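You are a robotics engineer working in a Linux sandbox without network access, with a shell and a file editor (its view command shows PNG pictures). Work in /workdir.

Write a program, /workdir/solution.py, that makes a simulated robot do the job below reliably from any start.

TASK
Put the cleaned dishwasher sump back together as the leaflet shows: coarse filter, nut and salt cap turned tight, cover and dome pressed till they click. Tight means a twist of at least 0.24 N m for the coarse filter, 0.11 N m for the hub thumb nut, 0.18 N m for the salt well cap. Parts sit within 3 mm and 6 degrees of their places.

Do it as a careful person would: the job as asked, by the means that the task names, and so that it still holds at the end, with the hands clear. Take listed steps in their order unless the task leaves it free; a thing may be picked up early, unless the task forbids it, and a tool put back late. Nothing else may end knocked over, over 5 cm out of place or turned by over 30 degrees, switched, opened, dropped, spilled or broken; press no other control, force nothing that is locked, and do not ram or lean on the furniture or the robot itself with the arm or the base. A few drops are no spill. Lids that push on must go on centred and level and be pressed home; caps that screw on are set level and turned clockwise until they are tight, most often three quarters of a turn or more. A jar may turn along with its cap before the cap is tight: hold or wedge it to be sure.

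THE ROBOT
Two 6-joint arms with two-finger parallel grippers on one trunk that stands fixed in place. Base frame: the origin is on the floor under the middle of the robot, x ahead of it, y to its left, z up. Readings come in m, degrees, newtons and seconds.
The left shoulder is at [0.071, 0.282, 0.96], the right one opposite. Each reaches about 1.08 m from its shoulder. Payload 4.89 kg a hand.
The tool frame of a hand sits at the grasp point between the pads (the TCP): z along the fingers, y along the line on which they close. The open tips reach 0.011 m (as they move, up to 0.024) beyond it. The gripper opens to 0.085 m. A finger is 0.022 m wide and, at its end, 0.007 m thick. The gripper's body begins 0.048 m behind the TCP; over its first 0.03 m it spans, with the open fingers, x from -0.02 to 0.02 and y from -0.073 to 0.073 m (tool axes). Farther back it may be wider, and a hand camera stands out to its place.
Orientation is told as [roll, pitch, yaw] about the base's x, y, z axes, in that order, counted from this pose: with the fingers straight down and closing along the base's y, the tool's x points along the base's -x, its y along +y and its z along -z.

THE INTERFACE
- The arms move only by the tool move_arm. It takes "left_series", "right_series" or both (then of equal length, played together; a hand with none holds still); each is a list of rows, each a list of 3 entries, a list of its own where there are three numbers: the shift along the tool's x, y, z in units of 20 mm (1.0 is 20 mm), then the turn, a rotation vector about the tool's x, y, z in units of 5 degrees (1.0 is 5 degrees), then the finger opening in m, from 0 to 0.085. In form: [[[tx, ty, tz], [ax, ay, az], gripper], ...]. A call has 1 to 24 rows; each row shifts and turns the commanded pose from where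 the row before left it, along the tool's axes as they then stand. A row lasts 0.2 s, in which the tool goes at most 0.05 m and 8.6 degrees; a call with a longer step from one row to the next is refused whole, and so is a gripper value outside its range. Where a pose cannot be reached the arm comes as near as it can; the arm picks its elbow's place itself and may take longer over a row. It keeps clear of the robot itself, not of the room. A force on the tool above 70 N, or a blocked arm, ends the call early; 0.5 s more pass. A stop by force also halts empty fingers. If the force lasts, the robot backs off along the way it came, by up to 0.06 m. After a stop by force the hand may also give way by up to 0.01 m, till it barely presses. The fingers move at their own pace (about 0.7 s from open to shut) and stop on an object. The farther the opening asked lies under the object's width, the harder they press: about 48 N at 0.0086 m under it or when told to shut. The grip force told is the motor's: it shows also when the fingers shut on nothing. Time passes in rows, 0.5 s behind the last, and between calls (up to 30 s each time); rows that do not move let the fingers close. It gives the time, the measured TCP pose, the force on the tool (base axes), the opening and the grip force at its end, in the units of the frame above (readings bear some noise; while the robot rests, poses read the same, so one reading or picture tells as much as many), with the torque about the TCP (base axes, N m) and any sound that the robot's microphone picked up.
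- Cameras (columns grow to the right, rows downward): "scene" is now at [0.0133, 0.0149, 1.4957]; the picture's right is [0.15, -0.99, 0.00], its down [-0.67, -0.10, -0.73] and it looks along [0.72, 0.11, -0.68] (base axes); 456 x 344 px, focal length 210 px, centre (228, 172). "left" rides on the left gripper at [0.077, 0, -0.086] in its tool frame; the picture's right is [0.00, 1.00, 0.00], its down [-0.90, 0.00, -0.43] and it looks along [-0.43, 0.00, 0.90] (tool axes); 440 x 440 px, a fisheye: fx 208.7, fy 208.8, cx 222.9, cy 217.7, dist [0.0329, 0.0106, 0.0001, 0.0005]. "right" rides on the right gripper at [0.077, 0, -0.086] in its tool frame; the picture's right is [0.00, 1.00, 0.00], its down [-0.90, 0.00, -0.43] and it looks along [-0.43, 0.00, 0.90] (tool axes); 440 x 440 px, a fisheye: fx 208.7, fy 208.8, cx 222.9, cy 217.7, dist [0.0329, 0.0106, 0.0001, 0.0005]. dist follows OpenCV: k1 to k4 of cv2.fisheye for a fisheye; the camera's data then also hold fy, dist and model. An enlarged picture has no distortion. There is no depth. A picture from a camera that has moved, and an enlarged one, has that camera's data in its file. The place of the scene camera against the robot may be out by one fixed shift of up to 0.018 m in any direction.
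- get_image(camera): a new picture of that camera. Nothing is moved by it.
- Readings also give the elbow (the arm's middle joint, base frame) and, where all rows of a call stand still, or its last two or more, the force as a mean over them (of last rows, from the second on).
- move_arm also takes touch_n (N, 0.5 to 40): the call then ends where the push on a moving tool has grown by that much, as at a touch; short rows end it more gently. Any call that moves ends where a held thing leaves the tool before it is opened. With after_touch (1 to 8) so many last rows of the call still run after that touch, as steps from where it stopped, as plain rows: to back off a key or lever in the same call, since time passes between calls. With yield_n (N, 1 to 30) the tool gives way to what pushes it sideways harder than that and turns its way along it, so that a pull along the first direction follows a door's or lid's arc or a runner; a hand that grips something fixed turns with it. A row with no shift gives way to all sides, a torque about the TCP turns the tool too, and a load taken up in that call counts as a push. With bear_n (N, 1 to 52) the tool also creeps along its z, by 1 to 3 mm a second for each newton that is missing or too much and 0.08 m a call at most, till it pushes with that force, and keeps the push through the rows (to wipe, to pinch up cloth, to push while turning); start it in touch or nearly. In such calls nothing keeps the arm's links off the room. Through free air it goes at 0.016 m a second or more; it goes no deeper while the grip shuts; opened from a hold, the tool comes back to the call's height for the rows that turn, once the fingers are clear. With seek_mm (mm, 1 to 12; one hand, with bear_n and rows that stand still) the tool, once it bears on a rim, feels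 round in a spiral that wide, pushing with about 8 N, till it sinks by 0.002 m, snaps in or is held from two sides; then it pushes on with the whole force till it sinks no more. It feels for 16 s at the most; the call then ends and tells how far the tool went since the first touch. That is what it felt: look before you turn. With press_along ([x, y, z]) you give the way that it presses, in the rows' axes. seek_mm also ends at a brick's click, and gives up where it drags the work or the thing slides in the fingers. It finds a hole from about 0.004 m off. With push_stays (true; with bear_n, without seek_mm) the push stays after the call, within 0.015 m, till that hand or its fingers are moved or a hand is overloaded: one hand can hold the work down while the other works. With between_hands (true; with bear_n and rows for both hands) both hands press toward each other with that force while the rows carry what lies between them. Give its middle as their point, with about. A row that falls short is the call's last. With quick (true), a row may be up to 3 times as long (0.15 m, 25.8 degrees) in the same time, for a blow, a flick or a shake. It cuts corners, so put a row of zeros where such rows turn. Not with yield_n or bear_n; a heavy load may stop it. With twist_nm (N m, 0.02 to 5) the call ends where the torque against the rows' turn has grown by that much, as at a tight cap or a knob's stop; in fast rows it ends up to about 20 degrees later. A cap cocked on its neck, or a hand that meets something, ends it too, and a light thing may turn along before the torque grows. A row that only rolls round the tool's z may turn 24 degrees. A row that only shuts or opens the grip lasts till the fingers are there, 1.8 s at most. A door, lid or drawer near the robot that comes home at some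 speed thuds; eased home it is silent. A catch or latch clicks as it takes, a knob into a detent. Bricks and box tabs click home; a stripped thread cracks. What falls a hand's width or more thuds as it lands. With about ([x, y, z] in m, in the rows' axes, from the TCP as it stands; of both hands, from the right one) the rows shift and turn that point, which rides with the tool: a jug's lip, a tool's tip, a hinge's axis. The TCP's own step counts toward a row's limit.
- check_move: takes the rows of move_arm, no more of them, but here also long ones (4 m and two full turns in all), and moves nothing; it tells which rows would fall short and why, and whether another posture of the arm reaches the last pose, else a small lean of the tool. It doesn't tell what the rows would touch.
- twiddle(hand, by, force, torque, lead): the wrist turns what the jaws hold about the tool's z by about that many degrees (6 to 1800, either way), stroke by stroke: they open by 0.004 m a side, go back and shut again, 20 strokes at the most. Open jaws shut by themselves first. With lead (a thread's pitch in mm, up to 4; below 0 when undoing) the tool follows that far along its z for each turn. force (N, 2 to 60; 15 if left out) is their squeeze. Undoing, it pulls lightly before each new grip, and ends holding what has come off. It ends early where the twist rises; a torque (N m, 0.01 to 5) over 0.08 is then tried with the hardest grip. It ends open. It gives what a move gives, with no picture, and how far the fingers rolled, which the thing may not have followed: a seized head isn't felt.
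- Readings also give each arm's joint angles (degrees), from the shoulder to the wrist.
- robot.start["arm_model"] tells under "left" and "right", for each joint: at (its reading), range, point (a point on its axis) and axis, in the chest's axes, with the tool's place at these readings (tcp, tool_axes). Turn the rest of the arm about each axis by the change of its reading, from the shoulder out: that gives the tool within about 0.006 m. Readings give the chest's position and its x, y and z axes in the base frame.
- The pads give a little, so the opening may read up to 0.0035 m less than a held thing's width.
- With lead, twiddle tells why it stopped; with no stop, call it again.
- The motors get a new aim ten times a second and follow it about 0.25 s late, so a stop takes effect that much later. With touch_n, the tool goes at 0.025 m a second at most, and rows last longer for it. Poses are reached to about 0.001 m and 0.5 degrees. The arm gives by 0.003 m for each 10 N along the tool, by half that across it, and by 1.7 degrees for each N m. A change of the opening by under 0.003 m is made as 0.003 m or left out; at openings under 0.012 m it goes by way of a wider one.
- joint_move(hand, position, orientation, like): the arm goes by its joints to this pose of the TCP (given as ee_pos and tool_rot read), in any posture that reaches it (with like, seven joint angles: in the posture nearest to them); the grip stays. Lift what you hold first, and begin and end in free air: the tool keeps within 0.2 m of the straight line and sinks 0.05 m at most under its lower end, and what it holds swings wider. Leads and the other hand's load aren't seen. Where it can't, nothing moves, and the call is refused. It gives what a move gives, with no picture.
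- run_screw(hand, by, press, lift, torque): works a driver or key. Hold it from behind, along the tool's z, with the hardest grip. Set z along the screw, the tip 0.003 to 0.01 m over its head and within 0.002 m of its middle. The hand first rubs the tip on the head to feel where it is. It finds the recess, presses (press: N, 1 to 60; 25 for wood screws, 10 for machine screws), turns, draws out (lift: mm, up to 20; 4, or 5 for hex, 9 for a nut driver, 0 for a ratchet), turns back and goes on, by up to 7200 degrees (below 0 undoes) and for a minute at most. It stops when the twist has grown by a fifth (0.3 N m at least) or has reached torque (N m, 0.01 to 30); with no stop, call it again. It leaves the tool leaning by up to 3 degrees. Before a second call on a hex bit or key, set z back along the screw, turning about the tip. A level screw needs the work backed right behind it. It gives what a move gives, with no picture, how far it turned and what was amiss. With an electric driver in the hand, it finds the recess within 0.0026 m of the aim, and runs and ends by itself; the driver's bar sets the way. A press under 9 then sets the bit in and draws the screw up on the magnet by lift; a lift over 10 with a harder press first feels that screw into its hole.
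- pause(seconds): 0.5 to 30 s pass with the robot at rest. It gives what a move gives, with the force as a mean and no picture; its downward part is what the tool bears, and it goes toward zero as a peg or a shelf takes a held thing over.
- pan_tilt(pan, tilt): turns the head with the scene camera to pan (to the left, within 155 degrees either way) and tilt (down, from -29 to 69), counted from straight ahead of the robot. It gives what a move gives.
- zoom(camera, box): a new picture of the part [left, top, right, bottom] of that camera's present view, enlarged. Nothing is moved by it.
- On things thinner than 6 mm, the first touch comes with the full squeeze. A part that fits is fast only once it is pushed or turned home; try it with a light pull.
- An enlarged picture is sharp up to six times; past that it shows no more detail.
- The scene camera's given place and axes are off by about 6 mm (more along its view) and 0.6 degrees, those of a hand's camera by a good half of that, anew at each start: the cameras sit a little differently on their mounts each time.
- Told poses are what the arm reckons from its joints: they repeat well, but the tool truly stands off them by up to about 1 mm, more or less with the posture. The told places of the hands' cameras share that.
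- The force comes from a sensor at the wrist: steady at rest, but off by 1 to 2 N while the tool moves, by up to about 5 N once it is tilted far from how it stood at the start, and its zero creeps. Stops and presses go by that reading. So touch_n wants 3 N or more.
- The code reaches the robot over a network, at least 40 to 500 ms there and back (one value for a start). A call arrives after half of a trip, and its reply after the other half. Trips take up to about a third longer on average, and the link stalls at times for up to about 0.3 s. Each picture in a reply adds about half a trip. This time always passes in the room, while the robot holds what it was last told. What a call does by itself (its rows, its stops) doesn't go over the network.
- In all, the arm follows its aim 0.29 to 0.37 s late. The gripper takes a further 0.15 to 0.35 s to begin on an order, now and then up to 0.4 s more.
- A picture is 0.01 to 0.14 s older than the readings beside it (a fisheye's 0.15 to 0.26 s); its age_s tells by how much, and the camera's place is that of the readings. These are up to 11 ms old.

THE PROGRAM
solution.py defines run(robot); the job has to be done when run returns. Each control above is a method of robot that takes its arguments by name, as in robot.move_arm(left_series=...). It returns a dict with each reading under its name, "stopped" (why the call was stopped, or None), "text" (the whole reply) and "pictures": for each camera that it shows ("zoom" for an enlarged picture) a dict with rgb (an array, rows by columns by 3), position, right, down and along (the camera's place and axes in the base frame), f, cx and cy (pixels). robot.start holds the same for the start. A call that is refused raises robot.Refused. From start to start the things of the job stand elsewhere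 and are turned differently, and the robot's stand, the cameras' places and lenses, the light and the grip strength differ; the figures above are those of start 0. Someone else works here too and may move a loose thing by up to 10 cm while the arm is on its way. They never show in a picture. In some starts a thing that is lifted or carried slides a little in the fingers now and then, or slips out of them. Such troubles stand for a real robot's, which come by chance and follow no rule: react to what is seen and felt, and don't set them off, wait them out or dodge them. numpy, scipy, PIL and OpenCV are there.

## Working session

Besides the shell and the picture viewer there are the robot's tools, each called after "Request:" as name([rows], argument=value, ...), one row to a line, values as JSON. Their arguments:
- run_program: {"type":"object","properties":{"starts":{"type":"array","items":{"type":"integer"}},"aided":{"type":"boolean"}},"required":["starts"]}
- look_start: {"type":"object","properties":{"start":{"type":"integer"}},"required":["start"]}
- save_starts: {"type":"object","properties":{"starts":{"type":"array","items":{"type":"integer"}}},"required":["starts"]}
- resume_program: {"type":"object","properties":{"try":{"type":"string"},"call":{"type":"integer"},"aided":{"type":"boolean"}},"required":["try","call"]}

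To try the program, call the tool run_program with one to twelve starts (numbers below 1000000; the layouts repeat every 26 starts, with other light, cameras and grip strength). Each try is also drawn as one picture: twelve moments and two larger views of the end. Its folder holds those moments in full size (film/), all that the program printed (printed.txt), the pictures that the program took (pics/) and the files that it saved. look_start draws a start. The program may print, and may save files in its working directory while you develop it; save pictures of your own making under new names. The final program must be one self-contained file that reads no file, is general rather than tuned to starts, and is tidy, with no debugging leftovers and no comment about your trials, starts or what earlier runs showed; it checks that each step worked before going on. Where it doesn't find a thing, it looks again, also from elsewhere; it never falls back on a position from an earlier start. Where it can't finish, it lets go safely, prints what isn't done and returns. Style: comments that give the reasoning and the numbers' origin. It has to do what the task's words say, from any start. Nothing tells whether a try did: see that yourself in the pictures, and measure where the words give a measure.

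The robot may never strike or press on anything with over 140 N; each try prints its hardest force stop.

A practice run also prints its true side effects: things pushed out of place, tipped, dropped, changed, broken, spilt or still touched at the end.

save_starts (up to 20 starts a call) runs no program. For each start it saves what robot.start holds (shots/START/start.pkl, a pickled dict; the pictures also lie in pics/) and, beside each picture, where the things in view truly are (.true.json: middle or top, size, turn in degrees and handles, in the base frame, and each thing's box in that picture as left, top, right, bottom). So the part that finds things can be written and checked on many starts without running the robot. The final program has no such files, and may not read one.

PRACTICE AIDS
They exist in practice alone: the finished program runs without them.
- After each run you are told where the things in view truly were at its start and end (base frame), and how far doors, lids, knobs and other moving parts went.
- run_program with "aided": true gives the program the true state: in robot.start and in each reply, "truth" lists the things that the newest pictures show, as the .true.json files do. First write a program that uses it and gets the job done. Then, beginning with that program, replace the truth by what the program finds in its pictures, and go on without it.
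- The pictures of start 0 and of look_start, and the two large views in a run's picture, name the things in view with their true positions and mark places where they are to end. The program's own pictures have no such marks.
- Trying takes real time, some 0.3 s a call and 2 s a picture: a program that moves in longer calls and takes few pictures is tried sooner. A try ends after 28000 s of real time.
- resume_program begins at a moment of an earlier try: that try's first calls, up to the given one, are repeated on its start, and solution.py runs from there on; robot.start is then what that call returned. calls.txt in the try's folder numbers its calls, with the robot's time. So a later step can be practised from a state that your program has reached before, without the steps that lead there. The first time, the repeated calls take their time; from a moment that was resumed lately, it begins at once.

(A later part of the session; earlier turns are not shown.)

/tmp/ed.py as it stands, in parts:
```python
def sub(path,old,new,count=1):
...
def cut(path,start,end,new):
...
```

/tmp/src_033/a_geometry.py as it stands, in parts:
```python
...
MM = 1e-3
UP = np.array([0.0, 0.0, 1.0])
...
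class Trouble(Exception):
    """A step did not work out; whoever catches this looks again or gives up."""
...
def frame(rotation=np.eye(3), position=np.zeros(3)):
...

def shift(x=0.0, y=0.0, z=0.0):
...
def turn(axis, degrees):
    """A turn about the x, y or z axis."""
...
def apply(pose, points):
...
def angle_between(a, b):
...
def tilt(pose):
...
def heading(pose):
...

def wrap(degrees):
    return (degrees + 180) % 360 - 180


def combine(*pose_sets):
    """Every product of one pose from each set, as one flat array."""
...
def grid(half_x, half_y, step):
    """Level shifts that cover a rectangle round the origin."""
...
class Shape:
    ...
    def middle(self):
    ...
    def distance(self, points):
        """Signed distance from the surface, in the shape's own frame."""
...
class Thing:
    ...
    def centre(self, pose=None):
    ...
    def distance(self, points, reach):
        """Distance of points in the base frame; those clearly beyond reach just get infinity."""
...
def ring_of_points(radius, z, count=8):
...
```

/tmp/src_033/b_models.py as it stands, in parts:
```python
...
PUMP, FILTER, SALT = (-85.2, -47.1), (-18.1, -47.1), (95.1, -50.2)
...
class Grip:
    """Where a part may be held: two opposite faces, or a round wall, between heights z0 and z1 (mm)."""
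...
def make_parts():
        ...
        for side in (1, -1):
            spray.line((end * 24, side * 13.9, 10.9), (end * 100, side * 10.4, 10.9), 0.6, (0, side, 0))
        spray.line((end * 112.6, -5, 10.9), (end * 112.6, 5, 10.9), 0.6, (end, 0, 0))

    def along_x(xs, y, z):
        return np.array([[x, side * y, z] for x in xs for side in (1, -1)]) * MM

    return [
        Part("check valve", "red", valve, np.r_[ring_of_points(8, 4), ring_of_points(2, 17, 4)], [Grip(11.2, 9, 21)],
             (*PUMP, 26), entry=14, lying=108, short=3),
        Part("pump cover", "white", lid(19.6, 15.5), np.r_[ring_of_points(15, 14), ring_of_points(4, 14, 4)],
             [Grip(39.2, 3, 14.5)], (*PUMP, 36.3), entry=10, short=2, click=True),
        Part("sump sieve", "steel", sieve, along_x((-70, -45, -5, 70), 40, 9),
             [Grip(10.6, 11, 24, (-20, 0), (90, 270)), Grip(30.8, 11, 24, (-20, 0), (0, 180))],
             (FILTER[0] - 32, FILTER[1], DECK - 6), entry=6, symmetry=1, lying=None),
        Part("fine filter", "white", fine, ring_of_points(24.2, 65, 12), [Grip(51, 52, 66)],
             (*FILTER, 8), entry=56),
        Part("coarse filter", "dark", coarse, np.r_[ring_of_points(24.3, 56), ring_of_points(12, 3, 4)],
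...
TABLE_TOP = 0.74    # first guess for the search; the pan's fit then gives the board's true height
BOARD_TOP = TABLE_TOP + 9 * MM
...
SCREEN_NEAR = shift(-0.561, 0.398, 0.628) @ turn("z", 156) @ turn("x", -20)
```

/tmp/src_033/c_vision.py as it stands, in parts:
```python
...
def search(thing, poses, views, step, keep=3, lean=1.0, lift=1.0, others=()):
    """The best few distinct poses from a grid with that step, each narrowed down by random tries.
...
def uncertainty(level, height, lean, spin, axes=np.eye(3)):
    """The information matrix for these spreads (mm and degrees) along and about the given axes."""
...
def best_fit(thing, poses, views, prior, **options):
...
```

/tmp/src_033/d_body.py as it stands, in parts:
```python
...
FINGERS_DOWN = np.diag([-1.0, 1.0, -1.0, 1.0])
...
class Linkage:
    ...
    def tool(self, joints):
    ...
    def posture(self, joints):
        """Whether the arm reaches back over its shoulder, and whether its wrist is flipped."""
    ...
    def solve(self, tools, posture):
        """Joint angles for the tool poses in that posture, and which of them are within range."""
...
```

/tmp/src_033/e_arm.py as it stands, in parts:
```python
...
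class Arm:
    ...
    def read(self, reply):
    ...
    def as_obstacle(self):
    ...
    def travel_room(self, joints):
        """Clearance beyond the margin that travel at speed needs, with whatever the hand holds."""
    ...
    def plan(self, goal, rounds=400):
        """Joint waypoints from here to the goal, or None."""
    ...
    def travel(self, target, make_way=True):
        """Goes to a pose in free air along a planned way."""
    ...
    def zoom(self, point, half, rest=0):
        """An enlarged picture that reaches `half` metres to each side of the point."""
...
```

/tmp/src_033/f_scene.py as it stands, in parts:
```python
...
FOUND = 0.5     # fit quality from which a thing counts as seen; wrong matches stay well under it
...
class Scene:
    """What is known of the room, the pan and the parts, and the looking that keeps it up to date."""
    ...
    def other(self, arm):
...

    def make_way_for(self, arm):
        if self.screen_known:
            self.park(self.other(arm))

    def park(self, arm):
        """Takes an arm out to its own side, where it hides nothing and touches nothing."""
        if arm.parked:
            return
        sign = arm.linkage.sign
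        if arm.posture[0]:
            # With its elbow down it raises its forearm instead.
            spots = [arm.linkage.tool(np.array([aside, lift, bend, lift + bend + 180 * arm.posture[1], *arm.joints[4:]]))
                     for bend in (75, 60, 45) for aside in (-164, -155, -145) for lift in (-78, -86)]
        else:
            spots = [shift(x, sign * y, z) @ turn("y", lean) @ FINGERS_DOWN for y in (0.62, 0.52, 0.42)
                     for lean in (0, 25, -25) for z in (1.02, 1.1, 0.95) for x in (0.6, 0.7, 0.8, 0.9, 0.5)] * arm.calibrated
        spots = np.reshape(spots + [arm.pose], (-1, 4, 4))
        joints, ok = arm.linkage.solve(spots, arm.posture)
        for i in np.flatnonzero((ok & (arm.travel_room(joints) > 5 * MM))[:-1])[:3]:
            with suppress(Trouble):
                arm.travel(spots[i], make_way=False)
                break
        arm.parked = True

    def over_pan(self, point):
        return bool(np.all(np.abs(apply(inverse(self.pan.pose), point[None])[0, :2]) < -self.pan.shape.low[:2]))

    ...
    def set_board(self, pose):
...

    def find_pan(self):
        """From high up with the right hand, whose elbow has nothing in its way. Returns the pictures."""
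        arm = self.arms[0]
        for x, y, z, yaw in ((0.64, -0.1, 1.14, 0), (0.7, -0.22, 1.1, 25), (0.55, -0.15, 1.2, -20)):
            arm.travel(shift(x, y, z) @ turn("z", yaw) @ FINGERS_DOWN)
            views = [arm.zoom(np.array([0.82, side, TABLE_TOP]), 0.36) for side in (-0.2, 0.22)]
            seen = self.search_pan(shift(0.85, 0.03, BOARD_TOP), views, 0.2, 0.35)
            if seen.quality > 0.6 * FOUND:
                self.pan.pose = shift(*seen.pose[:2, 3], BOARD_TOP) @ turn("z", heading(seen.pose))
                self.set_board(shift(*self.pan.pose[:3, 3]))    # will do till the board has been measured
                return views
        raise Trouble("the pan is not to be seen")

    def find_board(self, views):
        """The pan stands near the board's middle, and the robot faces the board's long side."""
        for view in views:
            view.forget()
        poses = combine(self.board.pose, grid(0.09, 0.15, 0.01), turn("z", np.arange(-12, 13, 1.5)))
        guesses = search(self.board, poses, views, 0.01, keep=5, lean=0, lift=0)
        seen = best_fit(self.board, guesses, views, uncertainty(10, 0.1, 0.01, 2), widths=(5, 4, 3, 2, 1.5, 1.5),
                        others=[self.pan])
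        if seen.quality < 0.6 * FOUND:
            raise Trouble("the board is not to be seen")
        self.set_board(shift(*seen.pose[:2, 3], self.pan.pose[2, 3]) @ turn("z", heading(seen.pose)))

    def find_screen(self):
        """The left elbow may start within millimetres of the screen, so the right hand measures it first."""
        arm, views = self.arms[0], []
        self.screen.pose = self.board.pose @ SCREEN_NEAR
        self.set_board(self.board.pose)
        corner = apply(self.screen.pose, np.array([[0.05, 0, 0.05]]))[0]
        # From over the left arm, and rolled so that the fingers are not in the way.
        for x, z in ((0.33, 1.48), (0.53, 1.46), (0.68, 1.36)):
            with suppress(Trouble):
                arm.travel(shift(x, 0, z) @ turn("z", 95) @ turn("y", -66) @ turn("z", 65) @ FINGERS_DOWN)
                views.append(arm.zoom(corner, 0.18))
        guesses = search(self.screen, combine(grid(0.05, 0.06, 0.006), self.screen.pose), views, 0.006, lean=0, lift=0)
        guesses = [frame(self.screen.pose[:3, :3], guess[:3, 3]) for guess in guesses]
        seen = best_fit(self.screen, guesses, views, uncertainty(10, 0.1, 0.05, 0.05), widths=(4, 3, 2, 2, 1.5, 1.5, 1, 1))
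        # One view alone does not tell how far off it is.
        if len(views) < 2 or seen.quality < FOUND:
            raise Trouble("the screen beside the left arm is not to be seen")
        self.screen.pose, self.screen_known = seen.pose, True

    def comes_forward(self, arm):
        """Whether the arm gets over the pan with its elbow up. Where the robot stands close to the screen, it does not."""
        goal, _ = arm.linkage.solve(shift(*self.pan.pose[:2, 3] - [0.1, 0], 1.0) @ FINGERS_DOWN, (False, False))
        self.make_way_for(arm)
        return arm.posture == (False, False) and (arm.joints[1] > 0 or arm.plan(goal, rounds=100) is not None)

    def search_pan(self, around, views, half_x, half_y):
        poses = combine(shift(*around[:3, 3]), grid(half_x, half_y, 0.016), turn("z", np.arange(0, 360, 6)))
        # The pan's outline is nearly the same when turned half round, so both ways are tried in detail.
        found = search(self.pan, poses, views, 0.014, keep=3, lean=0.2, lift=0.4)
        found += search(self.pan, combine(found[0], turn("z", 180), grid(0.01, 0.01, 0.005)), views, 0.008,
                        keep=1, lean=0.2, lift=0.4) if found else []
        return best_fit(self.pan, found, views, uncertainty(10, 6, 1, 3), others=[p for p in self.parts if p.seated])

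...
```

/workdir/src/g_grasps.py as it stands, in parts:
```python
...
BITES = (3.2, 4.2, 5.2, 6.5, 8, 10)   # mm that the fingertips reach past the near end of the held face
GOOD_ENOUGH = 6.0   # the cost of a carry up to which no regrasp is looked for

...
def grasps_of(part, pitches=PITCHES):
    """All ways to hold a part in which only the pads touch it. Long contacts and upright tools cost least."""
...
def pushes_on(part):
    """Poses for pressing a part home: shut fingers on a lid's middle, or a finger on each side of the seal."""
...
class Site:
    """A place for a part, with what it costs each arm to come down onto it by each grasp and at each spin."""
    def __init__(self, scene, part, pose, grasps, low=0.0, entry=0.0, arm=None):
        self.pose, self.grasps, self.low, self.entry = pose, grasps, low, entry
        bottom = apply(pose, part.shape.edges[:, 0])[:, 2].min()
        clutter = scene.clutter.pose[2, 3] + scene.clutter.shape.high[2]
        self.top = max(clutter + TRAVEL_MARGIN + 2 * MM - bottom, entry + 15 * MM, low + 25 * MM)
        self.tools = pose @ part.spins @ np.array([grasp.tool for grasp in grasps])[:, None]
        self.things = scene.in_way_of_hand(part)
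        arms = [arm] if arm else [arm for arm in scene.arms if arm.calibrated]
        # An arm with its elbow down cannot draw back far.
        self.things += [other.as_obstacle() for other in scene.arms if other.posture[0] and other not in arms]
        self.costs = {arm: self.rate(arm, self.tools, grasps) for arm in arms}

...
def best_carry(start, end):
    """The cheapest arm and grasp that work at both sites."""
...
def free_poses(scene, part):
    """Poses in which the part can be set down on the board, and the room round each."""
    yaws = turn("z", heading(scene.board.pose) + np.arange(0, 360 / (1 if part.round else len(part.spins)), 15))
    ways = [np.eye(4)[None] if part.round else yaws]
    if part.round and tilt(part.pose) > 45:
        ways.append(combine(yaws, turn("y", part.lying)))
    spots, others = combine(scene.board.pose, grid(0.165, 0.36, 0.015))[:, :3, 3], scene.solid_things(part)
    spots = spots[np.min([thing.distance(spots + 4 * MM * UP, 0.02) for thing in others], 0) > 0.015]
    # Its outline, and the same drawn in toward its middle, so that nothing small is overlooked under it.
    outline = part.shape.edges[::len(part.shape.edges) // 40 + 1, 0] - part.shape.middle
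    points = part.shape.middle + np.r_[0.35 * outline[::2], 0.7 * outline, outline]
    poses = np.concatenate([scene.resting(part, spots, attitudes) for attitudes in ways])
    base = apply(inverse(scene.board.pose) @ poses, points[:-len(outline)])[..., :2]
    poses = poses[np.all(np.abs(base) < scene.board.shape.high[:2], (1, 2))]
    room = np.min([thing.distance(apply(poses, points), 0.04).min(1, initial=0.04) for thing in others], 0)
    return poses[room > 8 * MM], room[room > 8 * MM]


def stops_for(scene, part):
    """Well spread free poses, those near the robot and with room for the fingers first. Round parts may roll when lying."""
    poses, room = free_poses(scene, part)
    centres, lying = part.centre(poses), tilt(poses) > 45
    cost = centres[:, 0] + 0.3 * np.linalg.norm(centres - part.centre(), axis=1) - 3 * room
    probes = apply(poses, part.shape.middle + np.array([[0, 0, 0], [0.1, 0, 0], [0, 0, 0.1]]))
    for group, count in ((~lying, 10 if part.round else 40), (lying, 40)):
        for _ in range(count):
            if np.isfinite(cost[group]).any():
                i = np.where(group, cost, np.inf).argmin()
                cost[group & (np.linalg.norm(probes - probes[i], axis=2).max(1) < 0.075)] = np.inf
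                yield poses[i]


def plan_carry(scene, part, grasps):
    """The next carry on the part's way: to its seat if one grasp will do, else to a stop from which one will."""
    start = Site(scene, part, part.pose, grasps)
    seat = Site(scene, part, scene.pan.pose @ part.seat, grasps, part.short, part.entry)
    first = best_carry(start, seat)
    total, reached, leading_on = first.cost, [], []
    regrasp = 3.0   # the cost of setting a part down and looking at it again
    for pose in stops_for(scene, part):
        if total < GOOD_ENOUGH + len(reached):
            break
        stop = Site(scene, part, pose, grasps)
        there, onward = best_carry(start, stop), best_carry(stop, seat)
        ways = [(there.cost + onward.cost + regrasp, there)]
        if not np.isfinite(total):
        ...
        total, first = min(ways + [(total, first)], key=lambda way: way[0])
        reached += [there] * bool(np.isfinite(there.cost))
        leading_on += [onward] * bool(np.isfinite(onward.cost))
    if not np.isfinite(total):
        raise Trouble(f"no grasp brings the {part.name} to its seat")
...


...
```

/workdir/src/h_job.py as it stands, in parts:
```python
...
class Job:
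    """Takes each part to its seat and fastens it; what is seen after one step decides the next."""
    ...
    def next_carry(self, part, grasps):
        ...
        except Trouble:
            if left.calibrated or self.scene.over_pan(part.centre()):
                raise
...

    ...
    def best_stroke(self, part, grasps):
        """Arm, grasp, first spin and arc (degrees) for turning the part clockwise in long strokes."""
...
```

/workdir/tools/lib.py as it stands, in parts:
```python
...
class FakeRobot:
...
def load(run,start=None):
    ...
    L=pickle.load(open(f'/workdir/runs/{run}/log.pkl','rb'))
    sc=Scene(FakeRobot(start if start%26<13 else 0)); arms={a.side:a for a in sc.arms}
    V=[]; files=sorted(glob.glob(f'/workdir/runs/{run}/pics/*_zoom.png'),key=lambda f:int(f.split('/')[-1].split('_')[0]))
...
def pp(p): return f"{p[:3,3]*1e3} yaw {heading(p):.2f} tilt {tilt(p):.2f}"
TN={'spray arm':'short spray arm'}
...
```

View /workdir/view/a.png

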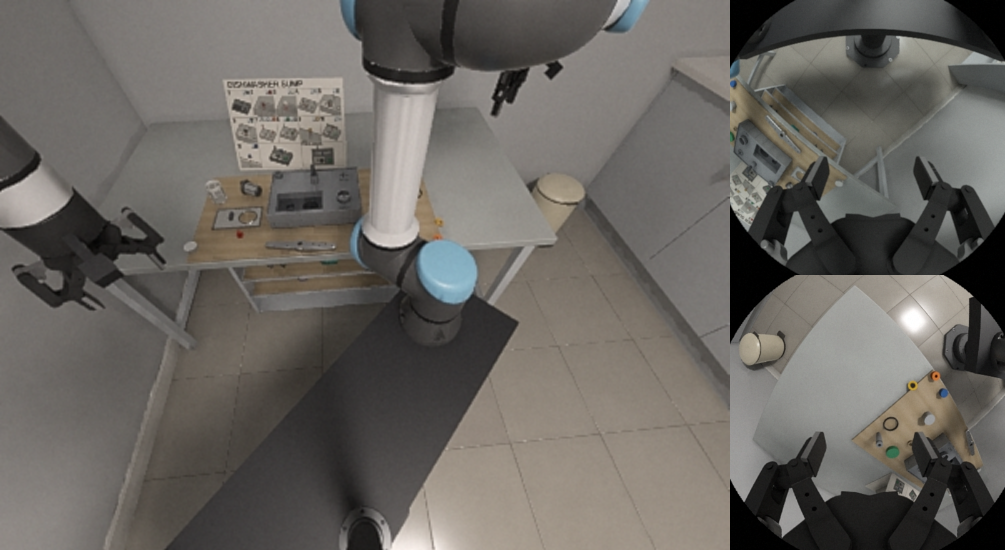

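```bash
cd /workdir; cat > /tmp/e.py <<'E'
exec(open('/workdir/tools/ed.py').read())
P='src/f_scene.py'
cut(P,'    def make_way_for(self, arm):','    def over_pan','''    def make_way_for(self, arm):
        self.park(self.other(arm))

    def park(self, arm):
        """Takes an arm out to its own side, where it hides nothing and touches nothing."""
        if arm.parked or (arm.side == "left" and not self.screen_known):
            return
        if arm.posture[0]:
            # With its elbow down it raises its forearm instead.
            spots = [arm.linkage.tool(np.array([aside, lift, bend, lift + bend + 180 * arm.posture[1], *arm.joints[4:]]))
                     for bend in (75, 60, 45) for aside in (-164, -155, -145) for lift in (-78, -86)]
        elif arm.calibrated:
            spots = [shift(x, arm.linkage.sign * y, z) @ turn("y", lean) @ FINGERS_DOWN for y in (0.62, 0.52, 0.42)
                     for lean in (0, 25, -25) for z in (1.02, 1.1, 0.95) for x in (0.6, 0.7, 0.8, 0.9, 0.5)]
        else:
            # An arm that takes no part in the work only draws its hand in.
            spots = [shift(0.39, arm.linkage.sign * y, z) @ FINGERS_DOWN for y in (0.4, 0.3, 0.2) for z in (1.0, 0.95)]
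        joints, ok = arm.linkage.solve(np.array(spots), arm.posture)
        for i in np.flatnonzero(ok & (arm.travel_room(joints) > 5 * MM))[:3]:
            with suppress(Trouble):
                arm.travel(spots[i], make_way=False)
                break
        arm.parked = True

''')
cut(P,'    def find_pan(self):','    def find_board','''    def find_pan(self):
        """From high up with the right hand, whose elbow has nothing in its way. Returns the pictures.

        The robot may stand turned away from the table. It looks first in the direction of its hands.
        """
        arm, between = self.arms[0], sum(arm.pose[:2, 3] for arm in self.arms)
        for facing in sorted((0, -45, 45), key=lambda degrees: abs(degrees - 0.7 * bearing(between))):
            for x, y, z, yaw in ((0.64, -0.1, 1.14, 0), (0.7, -0.22, 1.1, 25), (0.55, -0.15, 1.2, -20)):
                ahead = turn("z", facing)
                with suppress(Trouble):
                    arm.travel(ahead @ shift(x, y, z) @ turn("z", yaw) @ FINGERS_DOWN)
                    views = [arm.zoom(point, 0.36) for point in apply(ahead, np.array([[0.82, -0.2, TABLE_TOP],
                                                                                     [0.82, 0.22, TABLE_TOP]]))]
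                    seen = self.search_pan(ahead @ shift(0.85, 0.03, BOARD_TOP), views, 0.2, 0.35)
                    if seen.quality > 0.6 * FOUND:
                        self.pan.pose = shift(*seen.pose[:2, 3], BOARD_TOP) @ turn("z", heading(seen.pose))
                        self.set_board(shift(*self.pan.pose[:3, 3]) @ ahead)    # will do till the board is measured
                        return views
        raise Trouble("the pan is not to be seen")

''')
sub(P,'''        """The pan stands near the board's middle, and the robot faces the board's long side."""''','''        """The pan stands near the board's middle, and the board's long side is toward the robot."""''')
sub(P,'turn("z", np.arange(-12, 13, 1.5)))\n        guesses = search(self.board','turn("z", np.arange(-24, 25, 1.5)))\n        guesses = search(self.board')
cut(P,'    def find_screen(self):','    def search_pan','''    def find_screen(self):
        """The left elbow may start within millimetres of the screen, so that arm rests till it is measured."""
        arm, views, ahead = self.arms[0], [], turn("z", heading(self.board.pose))
        self.screen.pose = self.board.pose @ SCREEN_NEAR
        self.set_board(self.board.pose)
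        corner = apply(self.screen.pose, np.array([[0.05, 0, 0.05]]))[0]
        # From over the left arm, and rolled so that the fingers are not in the way.
        for x, y, z in ((0.33, 0, 1.48), (0.53, 0, 1.46), (0.68, 0, 1.36), (0.62, 0.1, 1.48), (0.43, -0.08, 1.54)):
            with suppress(Trouble):
                arm.travel(ahead @ shift(x, y, z) @ turn("z", 95) @ turn("y", -66) @ turn("z", 65) @ FINGERS_DOWN)
                views.append(arm.zoom(corner, 0.18))
            # One view alone does not tell how far off it is.
            if len(views) >= (3 if y == 0 else 2):
                poses = combine(grid(0.05, 0.06, 0.006), self.screen.pose)
                guesses = [frame(self.screen.pose[:3, :3], guess[:3, 3])
                           for guess in search(self.screen, poses, views, 0.006, lean=0, lift=0)]
                seen = best_fit(self.screen, guesses, views, uncertainty(10, 0.1, 0.05, 0.05),
                                widths=(4, 3, 2, 2, 1.5, 1.5, 1, 1))
                if seen.quality > FOUND:
                    self.screen.pose, self.screen_known = seen.pose, True
                    return

    def comes_forward(self, arm):
        """Whether the arm gets over the pan with its elbow up. The screen may bar it, or the pan be too far."""
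        near = self.pan.pose[:2, 3] - 0.1 * self.board.pose[:2, 0]
        goal, reachable = arm.linkage.solve(shift(*near, 1.0) @ FINGERS_DOWN, (False, False))
        if not (self.screen_known and reachable and arm.posture == (False, False)):
            return False
        self.make_way_for(arm)
        return arm.joints[1] > 0 or arm.plan(goal, rounds=100) is not None

''')
sub(P,'poses = combine(shift(*around[:3, 3]), grid(half_x, half_y, 0.016)','poses = combine(around, grid(half_x, half_y, 0.016)')
sub('src/a_geometry.py','def wrap(degrees):','''def bearing(point):
    return math.degrees(math.atan2(point[1], point[0]))


def wrap(degrees):''')

P='src/g_grasps.py'
sub(P,'''        # An arm with its elbow down cannot draw back far.
        self.things += [other.as_obstacle() for other in scene.arms if other.posture[0] and other not in arms]
''','''        # An arm that takes no part in the work may be unable to draw back any farther.
        self.things += [other.as_obstacle() for other in scene.arms if not other.calibrated and other not in arms]
''')
sub(P,'''        ways.append(combine(yaws, turn("y", part.lying)))
''','''        ways.append(combine(yaws, turn("y", part.lying)))
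        if not part.tall:
            ways.append(combine(yaws, turn("y", SELF_RIGHTING)))
''')
sub(P,'''GOOD_ENOUGH = 6.0''','''SELF_RIGHTING = 32  # a squat part that is let go at this tilt falls onto its base; the valve topples from 53 degrees
GOOD_ENOUGH = 6.0''')
sub(P,'''    centres, lying = part.centre(poses), tilt(poses) > 45
    cost = centres[:, 0] + 0.3''','''    centres, tilts = part.centre(poses), tilt(poses)
    cost = centres @ scene.board.pose[:3, 0] + 0.3''')
sub(P,'''    for group, count in ((~lying, 10 if part.round else 40), (lying, 40)):''','''    for group, count in ((tilts < 1, 10 if part.round else 40), ((tilts > 1) & (tilts < 45), 40), (tilts > 45, 40)):''')
sub(P,'''        there, onward = best_carry(start, stop), best_carry(stop, seat)
''','''        rest = Site(scene, part, shift(*pose[:2, 3], scene.board.pose[2, 3]), grasps) if 1 < tilt(pose) < 45 else stop
        there, onward = best_carry(start, stop), best_carry(rest, seat)
''')
sub(P,'''        reached += [there] * bool(np.isfinite(there.cost))
        leading_on += [onward] * bool(np.isfinite(onward.cost))
''','''        reached += [there] * bool(np.isfinite(there.cost) and rest is stop)
        leading_on += [onward] * bool(np.isfinite(onward.cost) and rest is stop)
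''')
sub('src/b_models.py','''[Grip(11.2, 9, 21)],
             (*PUMP, 26), entry=14, lying=108, short=3),''','''
             [Grip(11.2, 9, 21), Grip(22.8, 2.5, 6.8)], (*PUMP, 26), entry=14, lying=114, short=3),''')
sub('src/b_models.py','ring_of_points(2, 17, 4)], \n','ring_of_points(2, 17, 4)],\n')
sub('src/h_job.py','if left.calibrated or self.scene.over_pan(part.centre()):','if left.calibrated or not self.scene.screen_known or self.scene.over_pan(part.centre()):')
E
python /tmp/e.py
cat > tools/p8.py <<'E'
exec(open('/workdir/tools/lib.py').read())
STAND={0:(.87,.13),2:(.87,-.07),4:(.82,.13),5:(.867,.096),6:(.82,-.02),9:(.87,.13),10:(.87,.08),11:(.87,.08),13:(.82,.08),14:(.82,-.02),15:(.82,.13),16:(.82,.13),17:(.818,.014),18:(.82,.08),21:(.601,-.559),22:(.82,.08),23:(.82,.13),25:(.87,.08)}
def truth_scene(n):
    sc=Scene(FakeRobot(n)) ; T={}
    for f in glob.glob(f'/workdir/shots/{n}/pics/*.true.json'):
        for x in json.load(open(f))['things']: T[x['name']]=x
    b=shift(*STAND.get(n,(.82,.03)),.749)@turn('z',-45*(n==21)); sc.screen.pose=b@SCREEN_NEAR; sc.set_board(b); sc.holder.pose=b@shift(.041,-.212); sc.screen_known=True
    t=T['sump pan']; sc.pan.pose=shift(*t['centre'][:2],.749)@turn('z',t['yaw'])@shift(*-sc.pan.shape.middle[:2])
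    for p in sc.parts:
        t=T.get(TN.get(p.name,p.name))
        if not t: continue
        best=None
        for yaw in ([t['yaw']] if t['tilt']<2 or t['tilt']>45 else range(0,360,5)):
            pose=shift(*t['centre'])@turn('z',yaw)@turn('y',t['tilt'])@shift(*-p.shape.middle)
            d=sc.board.distance(apply(pose,p.shape.edges[:,0]),0.01).min()
            if best is None or d>best[0]: best=(d,pose)
        p.pose=best[1]
    sc.arms[0].calibrated=True
    r,l=sc.arms; sc.make_way_for=lambda a:None
    r.pose=shift(.6,-.62,1.02)@FINGERS_DOWN; r.joints=r.linkage.solve(r.pose,r.posture)[0]
    l.calibrated=bool(sc.comes_forward(l))
    if not l.calibrated:
        def trav(tool,**k):
            g=l.linkage.solve(tool,l.posture)[0]
            if l.plan(g) is None: raise Trouble('x')
            l.pose,l.joints=tool,g; print('  left parks',g,tool[:3,3])
        l.travel=trav; sc.park(l)
    return sc
def gdesc(g,part):
    z=g.tool[:3,2]; return f"p{angle_between(z,-UP):.0f} w{g.width*1e3:.0f}"
def whole(n,only=None):
    sc=truth_scene(n); job=Job.__new__(Job); job.scene=sc; res=[]
    for p in sc.parts:
        if p.pose is None: res.append(p.name+' unseen'); p.pose=sc.board.pose@shift(-0.15,0.15)
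        if not only or p.name in only:
            G=grasps_of(p); t0=time.time(); out=[]; bad=False
            for k in range(4):
                try: c=plan_carry(sc,p,G)
                except Trouble as e: out.append('NONE at '+pp(p.pose)); bad=True; break
                out.append(f"{c.arm.side[0]} {c.cost:.1f} {gdesc(G[c.index],p)}"+('' if c.end.entry else f" ->t{tilt(c.end.pose):.0f}")); p.pose=c.end.pose; bad|=c.cost>5.5 or k>0
                if 1<tilt(p.pose)<45: p.pose=shift(*p.pose[:2,3],.749)
                if c.end.entry: break
            p.pose=sc.pan.pose@p.seat
            if p.twist:
                try: s=job.best_stroke(p,G); out.append(f'stroke {gdesc(s[1],p)} arc {s[3]:.0f}'); bad|=s[3]<90 or s[1].tool[2,2]>-0.95
                except Trouble: out.append('NO STROKE'); bad=True
            if p.click or p.soft:
                site=Site(sc,p,p.pose,pushes_on(p),entry=0.01); c=min(v.min() for v in site.costs.values()); out.append(f'press {c:.1f}'); bad|=c>2.5
            if bad or time.time()-t0>8: res.append(f"{p.name} [{time.time()-t0:.0f}s]: "+' | '.join(out))
        p.pose=sc.pan.pose@p.seat; p.seated=True
    print('==',n,'left' if sc.arms[1].calibrated else 'NO LEFT',*res,sep='\n   ' if res else ' ',flush=True)
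if __name__=='__main__':
    for n in map(int,sys.argv[1:]): whole(n)
E
sed -i 's/s.start=pickle.load(open(f.\/workdir\/shots\/{start%26}/&/; s/FakeRobot(start if start%26<13 else 0)/FakeRobot(start)/' tools/lib.py
export OMP_NUM_THREADS=1 OPENBLAS_NUM_THREADS=1
(timeout 280 python tools/p8.py 14 21 17 20 > /tmp/o1 2>&1 &  timeout 280 python tools/p8.py 15 25 24 23 22 19 18 > /tmp/o2 2>&1; wait); cat /tmp/o1 /tmp/o2
```

```text
  left parks [-20.44 -24.38 129.93 105.55  90.   -20.44] [0.39 0.4  1.  ]
==
   14
   NO LEFT
   check valve [11s]: NONE at [975.  194.  748.4] yaw 19.00 tilt 0.00
   coarse filter [14s]: NONE at [964.18  94.35 768.75] yaw 59.00 tilt 83.00 | stroke p16 w52 arc 120
   spray arm [3s]: r 9.4 p52 w40
  left parks [-20.44 -24.38 129.93 105.55  90.   -20.44] [0.39 0.4  1.  ]
==
   21
   NO LEFT
   check valve unseen
== 17 left
==
   20
   left
   coarse filter [21s]: l 4.2 p115 w52 ->t83 | l 3.4 p16 w52 | stroke p8 w52 arc 225
==
   15
   left
   check valve [158s]: NONE at [637.82 551.48 752.97] yaw 21.00 tilt 112.00
   coarse filter [3s]: l 5.2 p52 w52 | stroke p24 w52 arc 120
   salt well cap [6s]: r 0.9 p8 w58 ->t0 | l 0.9 p8 w58 | stroke p8 w58 arc 135
==
   25
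   left
   coarse filter [20s]: l 3.6 p100 w52 ->t83 | l 3.3 p24 w52 | stroke p8 w52 arc 225
   feed pipe [20s]: r 3.5 p83 w24 ->t90 | l 6.4 p65 w24
   hub thumb nut [2s]: l 1.3 p16 w32 | stroke p24 w32 arc 105
```

```bash
cd /workdir; wc -l src/*.py; cat mk; cat tools/p8.py; ls runs | tail -20
```

```text
   250 src/a_geometry.py
   170 src/b_models.py
   320 src/c_vision.py
   102 src/d_body.py
   369 src/e_arm.py
   484 src/f_scene.py
   188 src/g_grasps.py
   331 src/h_job.py
    15 src/i_run.py
  2229 total
#!/bin/bash
cd /workdir; F=""; for a in "$@"; do F="$F dev/$a.py"; done; cat src/[a-z]_*.py dev/log.py $F > solution.py; python -m py_compile solution.py && python tools/names.py
exec(open('/workdir/tools/lib.py').read())
STAND={0:(.87,.13),2:(.87,-.07),4:(.82,.13),5:(.867,.096),6:(.82,-.02),9:(.87,.13),10:(.87,.08),11:(.87,.08),13:(.82,.08),14:(.82,-.02),15:(.82,.13),16:(.82,.13),17:(.818,.014),18:(.82,.08),21:(.601,-.559),22:(.82,.08),23:(.82,.13),25:(.87,.08)}
def truth_scene(n):
    sc=Scene(FakeRobot(n)) ; T={}
    for f in glob.glob(f'/workdir/shots/{n}/pics/*.true.json'):
        for x in json.load(open(f))['things']: T[x['name']]=x
    b=shift(*STAND.get(n,(.82,.03)),.749)@turn('z',-45*(n==21)); sc.screen.pose=b@SCREEN_NEAR; sc.set_board(b); sc.holder.pose=b@shift(.041,-.212); sc.screen_known=True
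    t=T['sump pan']; sc.pan.pose=shift(*t['centre'][:2],.749)@turn('z',t['yaw'])@shift(*-sc.pan.shape.middle[:2])
    for p in sc.parts:
        t=T.get(TN.get(p.name,p.name))
        if not t: continue
        best=None
        for yaw in ([t['yaw']] if t['tilt']<2 or t['tilt']>45 else range(0,360,5)):
            pose=shift(*t['centre'])@turn('z',yaw)@turn('y',t['tilt'])@shift(*-p.shape.middle)
            d=sc.board.distance(apply(pose,p.shape.edges[:,0]),0.01).min()
            if best is None or d>best[0]: best=(d,pose)
        p.pose=best[1]
    sc.arms[0].calibrated=True
    r,l=sc.arms; sc.make_way_for=lambda a:None
    r.pose=shift(.6,-.62,1.02)@FINGERS_DOWN; r.joints=r.linkage.solve(r.pose,r.posture)[0]
    l.calibrated=bool(sc.comes_forward(l))
    if not l.calibrated:
        def trav(tool,**k):
            g=l.linkage.solve(tool,l.posture)[0]
            if l.plan(g) is None: raise Trouble('x')
            l.pose,l.joints=tool,g; print('  left parks',g,tool[:3,3])
        l.travel=trav; sc.park(l)
    return sc
def gdesc(g,part):
    z=g.tool[:3,2]; return f"p{angle_between(z,-UP):.0f} w{g.width*1e3:.0f}"
def whole(n,only=None):
    sc=truth_scene(n); job=Job.__new__(Job); job.scene=sc; res=[]
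    for p in sc.parts:
        if p.pose is None: res.append(p.name+' unseen'); p.pose=sc.board.pose@shift(-0.15,0.15)
        if not only or p.name in only:
            G=grasps_of(p); t0=time.time(); out=[]; bad=False
            for k in range(4):
                try: c=plan_carry(sc,p,G)
                except Trouble as e: out.append('NONE at '+pp(p.pose)); bad=True; break
                out.append(f"{c.arm.side[0]} {c.cost:.1f} {gdesc(G[c.index],p)}"+('' if c.end.entry else f" ->t{tilt(c.end.pose):.0f}")); p.pose=c.end.pose; bad|=c.cost>5.5 or k>0
                if 1<tilt(p.pose)<45: p.pose=shift(*p.pose[:2,3],.749)
                if c.end.entry: break
            p.pose=sc.pan.pose@p.seat
            if p.twist:
                try: s=job.best_stroke(p,G); out.append(f'stroke {gdesc(s[1],p)} arc {s[3]:.0f}'); bad|=s[3]<90 or s[1].tool[2,2]>-0.95
                except Trouble: out.append('NO STROKE'); bad=True
            if p.click or p.soft:
                site=Site(sc,p,p.pose,pushes_on(p),entry=0.01); c=min(v.min() for v in site.costs.values()); out.append(f'press {c:.1f}'); bad|=c>2.5
            if bad or time.time()-t0>8: res.append(f"{p.name} [{time.time()-t0:.0f}s]: "+' | '.join(out))
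        p.pose=sc.pan.pose@p.seat; p.seated=True
    print('==',n,'left' if sc.arms[1].calibrated else 'NO LEFT',*res,sep='\n   ' if res else ' ',flush=True)
if __name__=='__main__':
    for n in map(int,sys.argv[1:]): whole(n)
029_start35
029_start36
029_start37
029_start38
029_start53
030_start2
031_start54
031_start56
031_start58
031_start59
031_start61
031_start63
032_start54
032_start58
033_start13
033_start14
033_start15
033_start16
033_start80
033_start84
```

```bash
cd /workdir; cat src/g_grasps.py
```

```text
# -------------------------------------------------------------------- grasps

PLAY = 5 * MM       # each open finger stays this far from the part
SQUEEZE = 4 * MM    # an opening this far under a part's width presses with about 19 N
# Far things can only be reached with a leaning tool, and lying ones are taken from the side.
PITCHES = [0, 180] + [sign * pitch for pitch in (8, 16, 24, 32, 42, 52, 65, 83, 100, 115, 130, 150) for sign in (1, -1)]
BITES = (3.2, 4.2, 5.2, 6.5, 8, 10)   # mm that the fingertips reach past the near end of the held face
SELF_RIGHTING = 32  # a squat part that is let go at this tilt falls onto its base; the valve topples from 53 degrees
GOOD_ENOUGH = 6.0   # the cost of a carry up to which no regrasp is looked for


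@dataclass
class Grasp:
    tool: np.ndarray    # the tool's pose in the part's frame
    width: float
    cost: float
    play: float = PLAY


def grasps_of(part, pitches=PITCHES):
    """All ways to hold a part in which only the pads touch it. Long contacts and upright tools cost least."""
    grasps = []
    for rank, grip in enumerate(part.grips):
        width, band = grip.width * MM, grip.z1 - grip.z0
        tip, hand = tip_reach(width), hand_spheres(width + 2 * MM, PLAY - MM)
        contact = np.linspace((*grip.at, grip.z0), (*grip.at, grip.z1), 40) * MM
        for spin, pitch, bite in itertools.product(grip.spins, pitches, BITES):
            angle = math.radians(pitch)
            near = grip.z0 + band * (0.5 + np.clip(math.cos(angle), -0.5, 0.5))
            # A leaning pad holds with its lower corner, so that this corner need not reach deep.
            tool = shift(*np.array([*grip.at, near]) * MM) @ turn("z", spin) @ FINGERS_DOWN @ turn("y", pitch) \
                @ shift(4 * MM * math.sin(2 * angle), 0, bite * MM - tip)
            x, _, z = apply(inverse(tool), contact).T
            length = band * np.mean((np.abs(x) < 9.5 * MM) & (z < tip))
            if length > 2.2 and np.min(part.shape.distance(apply(tool, hand[:, :3])) - hand[:, 3]) > -0.5 * MM:
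                lean = min(abs(pitch), 45) / (12 if part.soft else 30)
                # The fingers ride up over a shallow edge, the more so on rubber.
                shallow = ((9 if part.soft else 4.5) / bite) ** 2
                grasps.append(Grasp(tool, width, 6 / length + shallow + lean ** 2 + rank))
    return grasps


def pushes_on(part):
    """Poses for pressing a part home: shut fingers on a lid's middle, or a finger on each side of the seal."""
    width, top = 2 * 25.4 * MM * part.soft, part.shape.high[2]
    return [Grasp(shift(z=top) @ FINGERS_DOWN @ turn("y", pitch) @ shift(9 * MM * np.sign(pitch), 0, -tip_reach(width)),
                  width, (pitch / 12) ** 2, play=0) for pitch in PITCHES if abs(pitch) < 35]


class Site:
    """A place for a part, with what it costs each arm to come down onto it by each grasp and at each spin."""

    def __init__(self, scene, part, pose, grasps, low=0.0, entry=0.0, arm=None):
        self.pose, self.grasps, self.low, self.entry = pose, grasps, low, entry
        bottom = apply(pose, part.shape.edges[:, 0])[:, 2].min()
        clutter = scene.clutter.pose[2, 3] + scene.clutter.shape.high[2]
        self.top = max(clutter + TRAVEL_MARGIN + 2 * MM - bottom, entry + 15 * MM, low + 25 * MM)
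        self.tools = pose @ part.spins @ np.array([grasp.tool for grasp in grasps])[:, None]
        self.things = scene.in_way_of_hand(part)
        arms = [arm] if arm else [arm for arm in scene.arms if arm.calibrated]
        # An arm that takes no part in the work may be unable to draw back any farther.
        self.things += [other.as_obstacle() for other in scene.arms if not other.calibrated and other not in arms]
        self.costs = {arm: self.rate(arm, self.tools, grasps) for arm in arms}

    def rate(self, arm, tools, grasps, least=0.3 * MM):
        """Infinite where the arm does not reach or the hand would touch something, and higher near those limits."""
        levels = [level for level in self.low + np.array([0, 8, 20, 45]) * MM if level < self.top] + [self.top]
        joints, reachable = arm.linkage.solve(np.array([arm.above(tools, level) for level in levels]), arm.posture)
        spare = np.minimum(joints - JOINT_LOW, JOINT_HIGH - joints).min((0, -1))
        cost = 1.5 * ramp(spare, 15, 0) + np.abs(joints[0, ..., 5]) / 400 + 2 * (1 + tools[..., 2, 2])
        cost[~reachable.all(0) | (tools[..., 2, 2] > -0.25)] = np.inf
        room = np.full(cost.shape, np.inf)
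        for width, play in {(grasp.width, grasp.play) for grasp in grasps}:
            alike = np.array([grasp.width == width for grasp in grasps])[:, None]
            for level in joints:
                alive = alike & np.isfinite(cost) & (room > least)
                if alive.any():
                    room[alive] = np.minimum(room[alive], arm.clearance(level[alive], hand_spheres(width, play),
                                                                        self.things, reach=5 * MM))
        return np.where(room > least, cost + 1.5 * ramp(room, 4 * MM, 0) ** 2, np.inf)

    def best_tool(self, arm, index):
        return self.tools[index, np.argmin(self.costs[arm][index])]


@dataclass
class Carry:
    cost: float
    arm: Arm
    index: int      # of the grasp
    start: Site
    end: Site


def best_carry(start, end):
    """The cheapest arm and grasp that work at both sites."""
    carries = []
    for arm in start.costs:
        costs = start.costs[arm].min(1) + end.costs[arm].min(1) + [grasp.cost for grasp in start.grasps]
        carries.append(Carry(costs.min() + 0.2 * arm.parked, arm, int(costs.argmin()), start, end))
    return min(carries, key=lambda carry: carry.cost)


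def free_poses(scene, part):
    """Poses in which the part can be set down on the board, and the room round each."""
    yaws = turn("z", heading(scene.board.pose) + np.arange(0, 360 / (1 if part.round else len(part.spins)), 15))
    ways = [np.eye(4)[None] if part.round else yaws]
    if part.round and tilt(part.pose) > 45:
        ways.append(combine(yaws, turn("y", part.lying)))
        if not part.tall:
            ways.append(combine(yaws, turn("y", SELF_RIGHTING)))
    spots, others = combine(scene.board.pose, grid(0.165, 0.36, 0.015))[:, :3, 3], scene.solid_things(part)
    spots = spots[np.min([thing.distance(spots + 4 * MM * UP, 0.02) for thing in others], 0) > 0.015]
    # Its outline, and the same drawn in toward its middle, so that nothing small is overlooked under it.
    outline = part.shape.edges[::len(part.shape.edges) // 40 + 1, 0] - part.shape.middle
    points = part.shape.middle + np.r_[0.35 * outline[::2], 0.7 * outline, outline]
    poses = np.concatenate([scene.resting(part, spots, attitudes) for attitudes in ways])
    base = apply(inverse(scene.board.pose) @ poses, points[:-len(outline)])[..., :2]
    poses = poses[np.all(np.abs(base) < scene.board.shape.high[:2], (1, 2))]
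    room = np.min([thing.distance(apply(poses, points), 0.04).min(1, initial=0.04) for thing in others], 0)
    return poses[room > 8 * MM], room[room > 8 * MM]


def stops_for(scene, part):
    """Well spread free poses, those near the robot and with room for the fingers first. Round parts may roll when lying."""
    poses, room = free_poses(scene, part)
    centres, tilts = part.centre(poses), tilt(poses)
    cost = centres @ scene.board.pose[:3, 0] + 0.3 * np.linalg.norm(centres - part.centre(), axis=1) - 3 * room
    probes = apply(poses, part.shape.middle + np.array([[0, 0, 0], [0.1, 0, 0], [0, 0, 0.1]]))
    for group, count in ((tilts < 1, 10 if part.round else 40), ((tilts > 1) & (tilts < 45), 40), (tilts > 45, 40)):
        for _ in range(count):
            if np.isfinite(cost[group]).any():
                i = np.where(group, cost, np.inf).argmin()
                cost[group & (np.linalg.norm(probes - probes[i], axis=2).max(1) < 0.075)] = np.inf
                yield poses[i]


def plan_carry(scene, part, grasps):
    """The next carry on the part's way: to its seat if one grasp will do, else to a stop from which one will."""
    start = Site(scene, part, part.pose, grasps)
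    seat = Site(scene, part, scene.pan.pose @ part.seat, grasps, part.short, part.entry)
    first = best_carry(start, seat)
    total, reached, leading_on = first.cost, [], []
    regrasp = 3.0   # the cost of setting a part down and looking at it again
    for pose in stops_for(scene, part):
        if total < GOOD_ENOUGH + len(reached):
            break
        stop = Site(scene, part, pose, grasps)
        rest = Site(scene, part, shift(*pose[:2, 3], scene.board.pose[2, 3]), grasps) if 1 < tilt(pose) < 45 else stop
        there, onward = best_carry(start, stop), best_carry(rest, seat)
        ways = [(there.cost + onward.cost + regrasp, there)]
        if not np.isfinite(total):
            ways += [(a.cost + best_carry(a.end, stop).cost + onward.cost + 2 * regrasp, a) for a in reached]
            ways += [(there.cost + best_carry(stop, b.start).cost + b.cost + 2 * regrasp, there) for b in leading_on]
        total, first = min(ways + [(total, first)], key=lambda way: way[0])
        reached += [there] * bool(np.isfinite(there.cost) and rest is stop)
        leading_on += [onward] * bool(np.isfinite(onward.cost) and rest is stop)
    if not np.isfinite(total):
        raise Trouble(f"no grasp brings the {part.name} to its seat")
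    return first


def plan_fetch(scene, part, arm):
    """A carry by which the arm with its elbow down brings a part well within the other's reach.

    That arm is nearly straight when its hand is low, so the tool's lean alone sets how far out it reaches.
    """
    grasps = grasps_of(part, np.arange(-180, 180, 1.5))
    usable = np.isfinite(Site(scene, part, part.pose, grasps, arm=arm).costs[arm].min(1))
    grasps, carries = list(itertools.compress(grasps, usable)), []
    poses, room = free_poses(scene, part)
    away, before = (np.linalg.norm((part.centre(pose) - scene.other(arm).linkage.shoulder)[..., :2], axis=-1)
                    for pose in (poses, part.pose))
    # The other arm reaches 1.07 m at the most, and 0.9 m with its fingers straight down.
    costs = 5 * ramp(away, 0.9, 1.05) + tilt(poses) / 45 - 50 * room
    order = np.argsort(costs + RANDOM.normal(size=len(costs)))
    start = grasps and Site(scene, part, part.pose, grasps, arm=arm)
    for i in order[away[order] < min(before - 0.03, 1.05)][:1500] if grasps else ():
        carry = best_carry(start, Site(scene, part, poses[i], grasps, arm=arm))
        carry.cost += costs[i]
        carries += [carry] * bool(np.isfinite(carry.cost))
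        if len(carries) == 20:
            break
    if not carries:
        raise Trouble(f"neither arm reaches the {part.name}")
    return min(carries, key=lambda carry: carry.cost)
```

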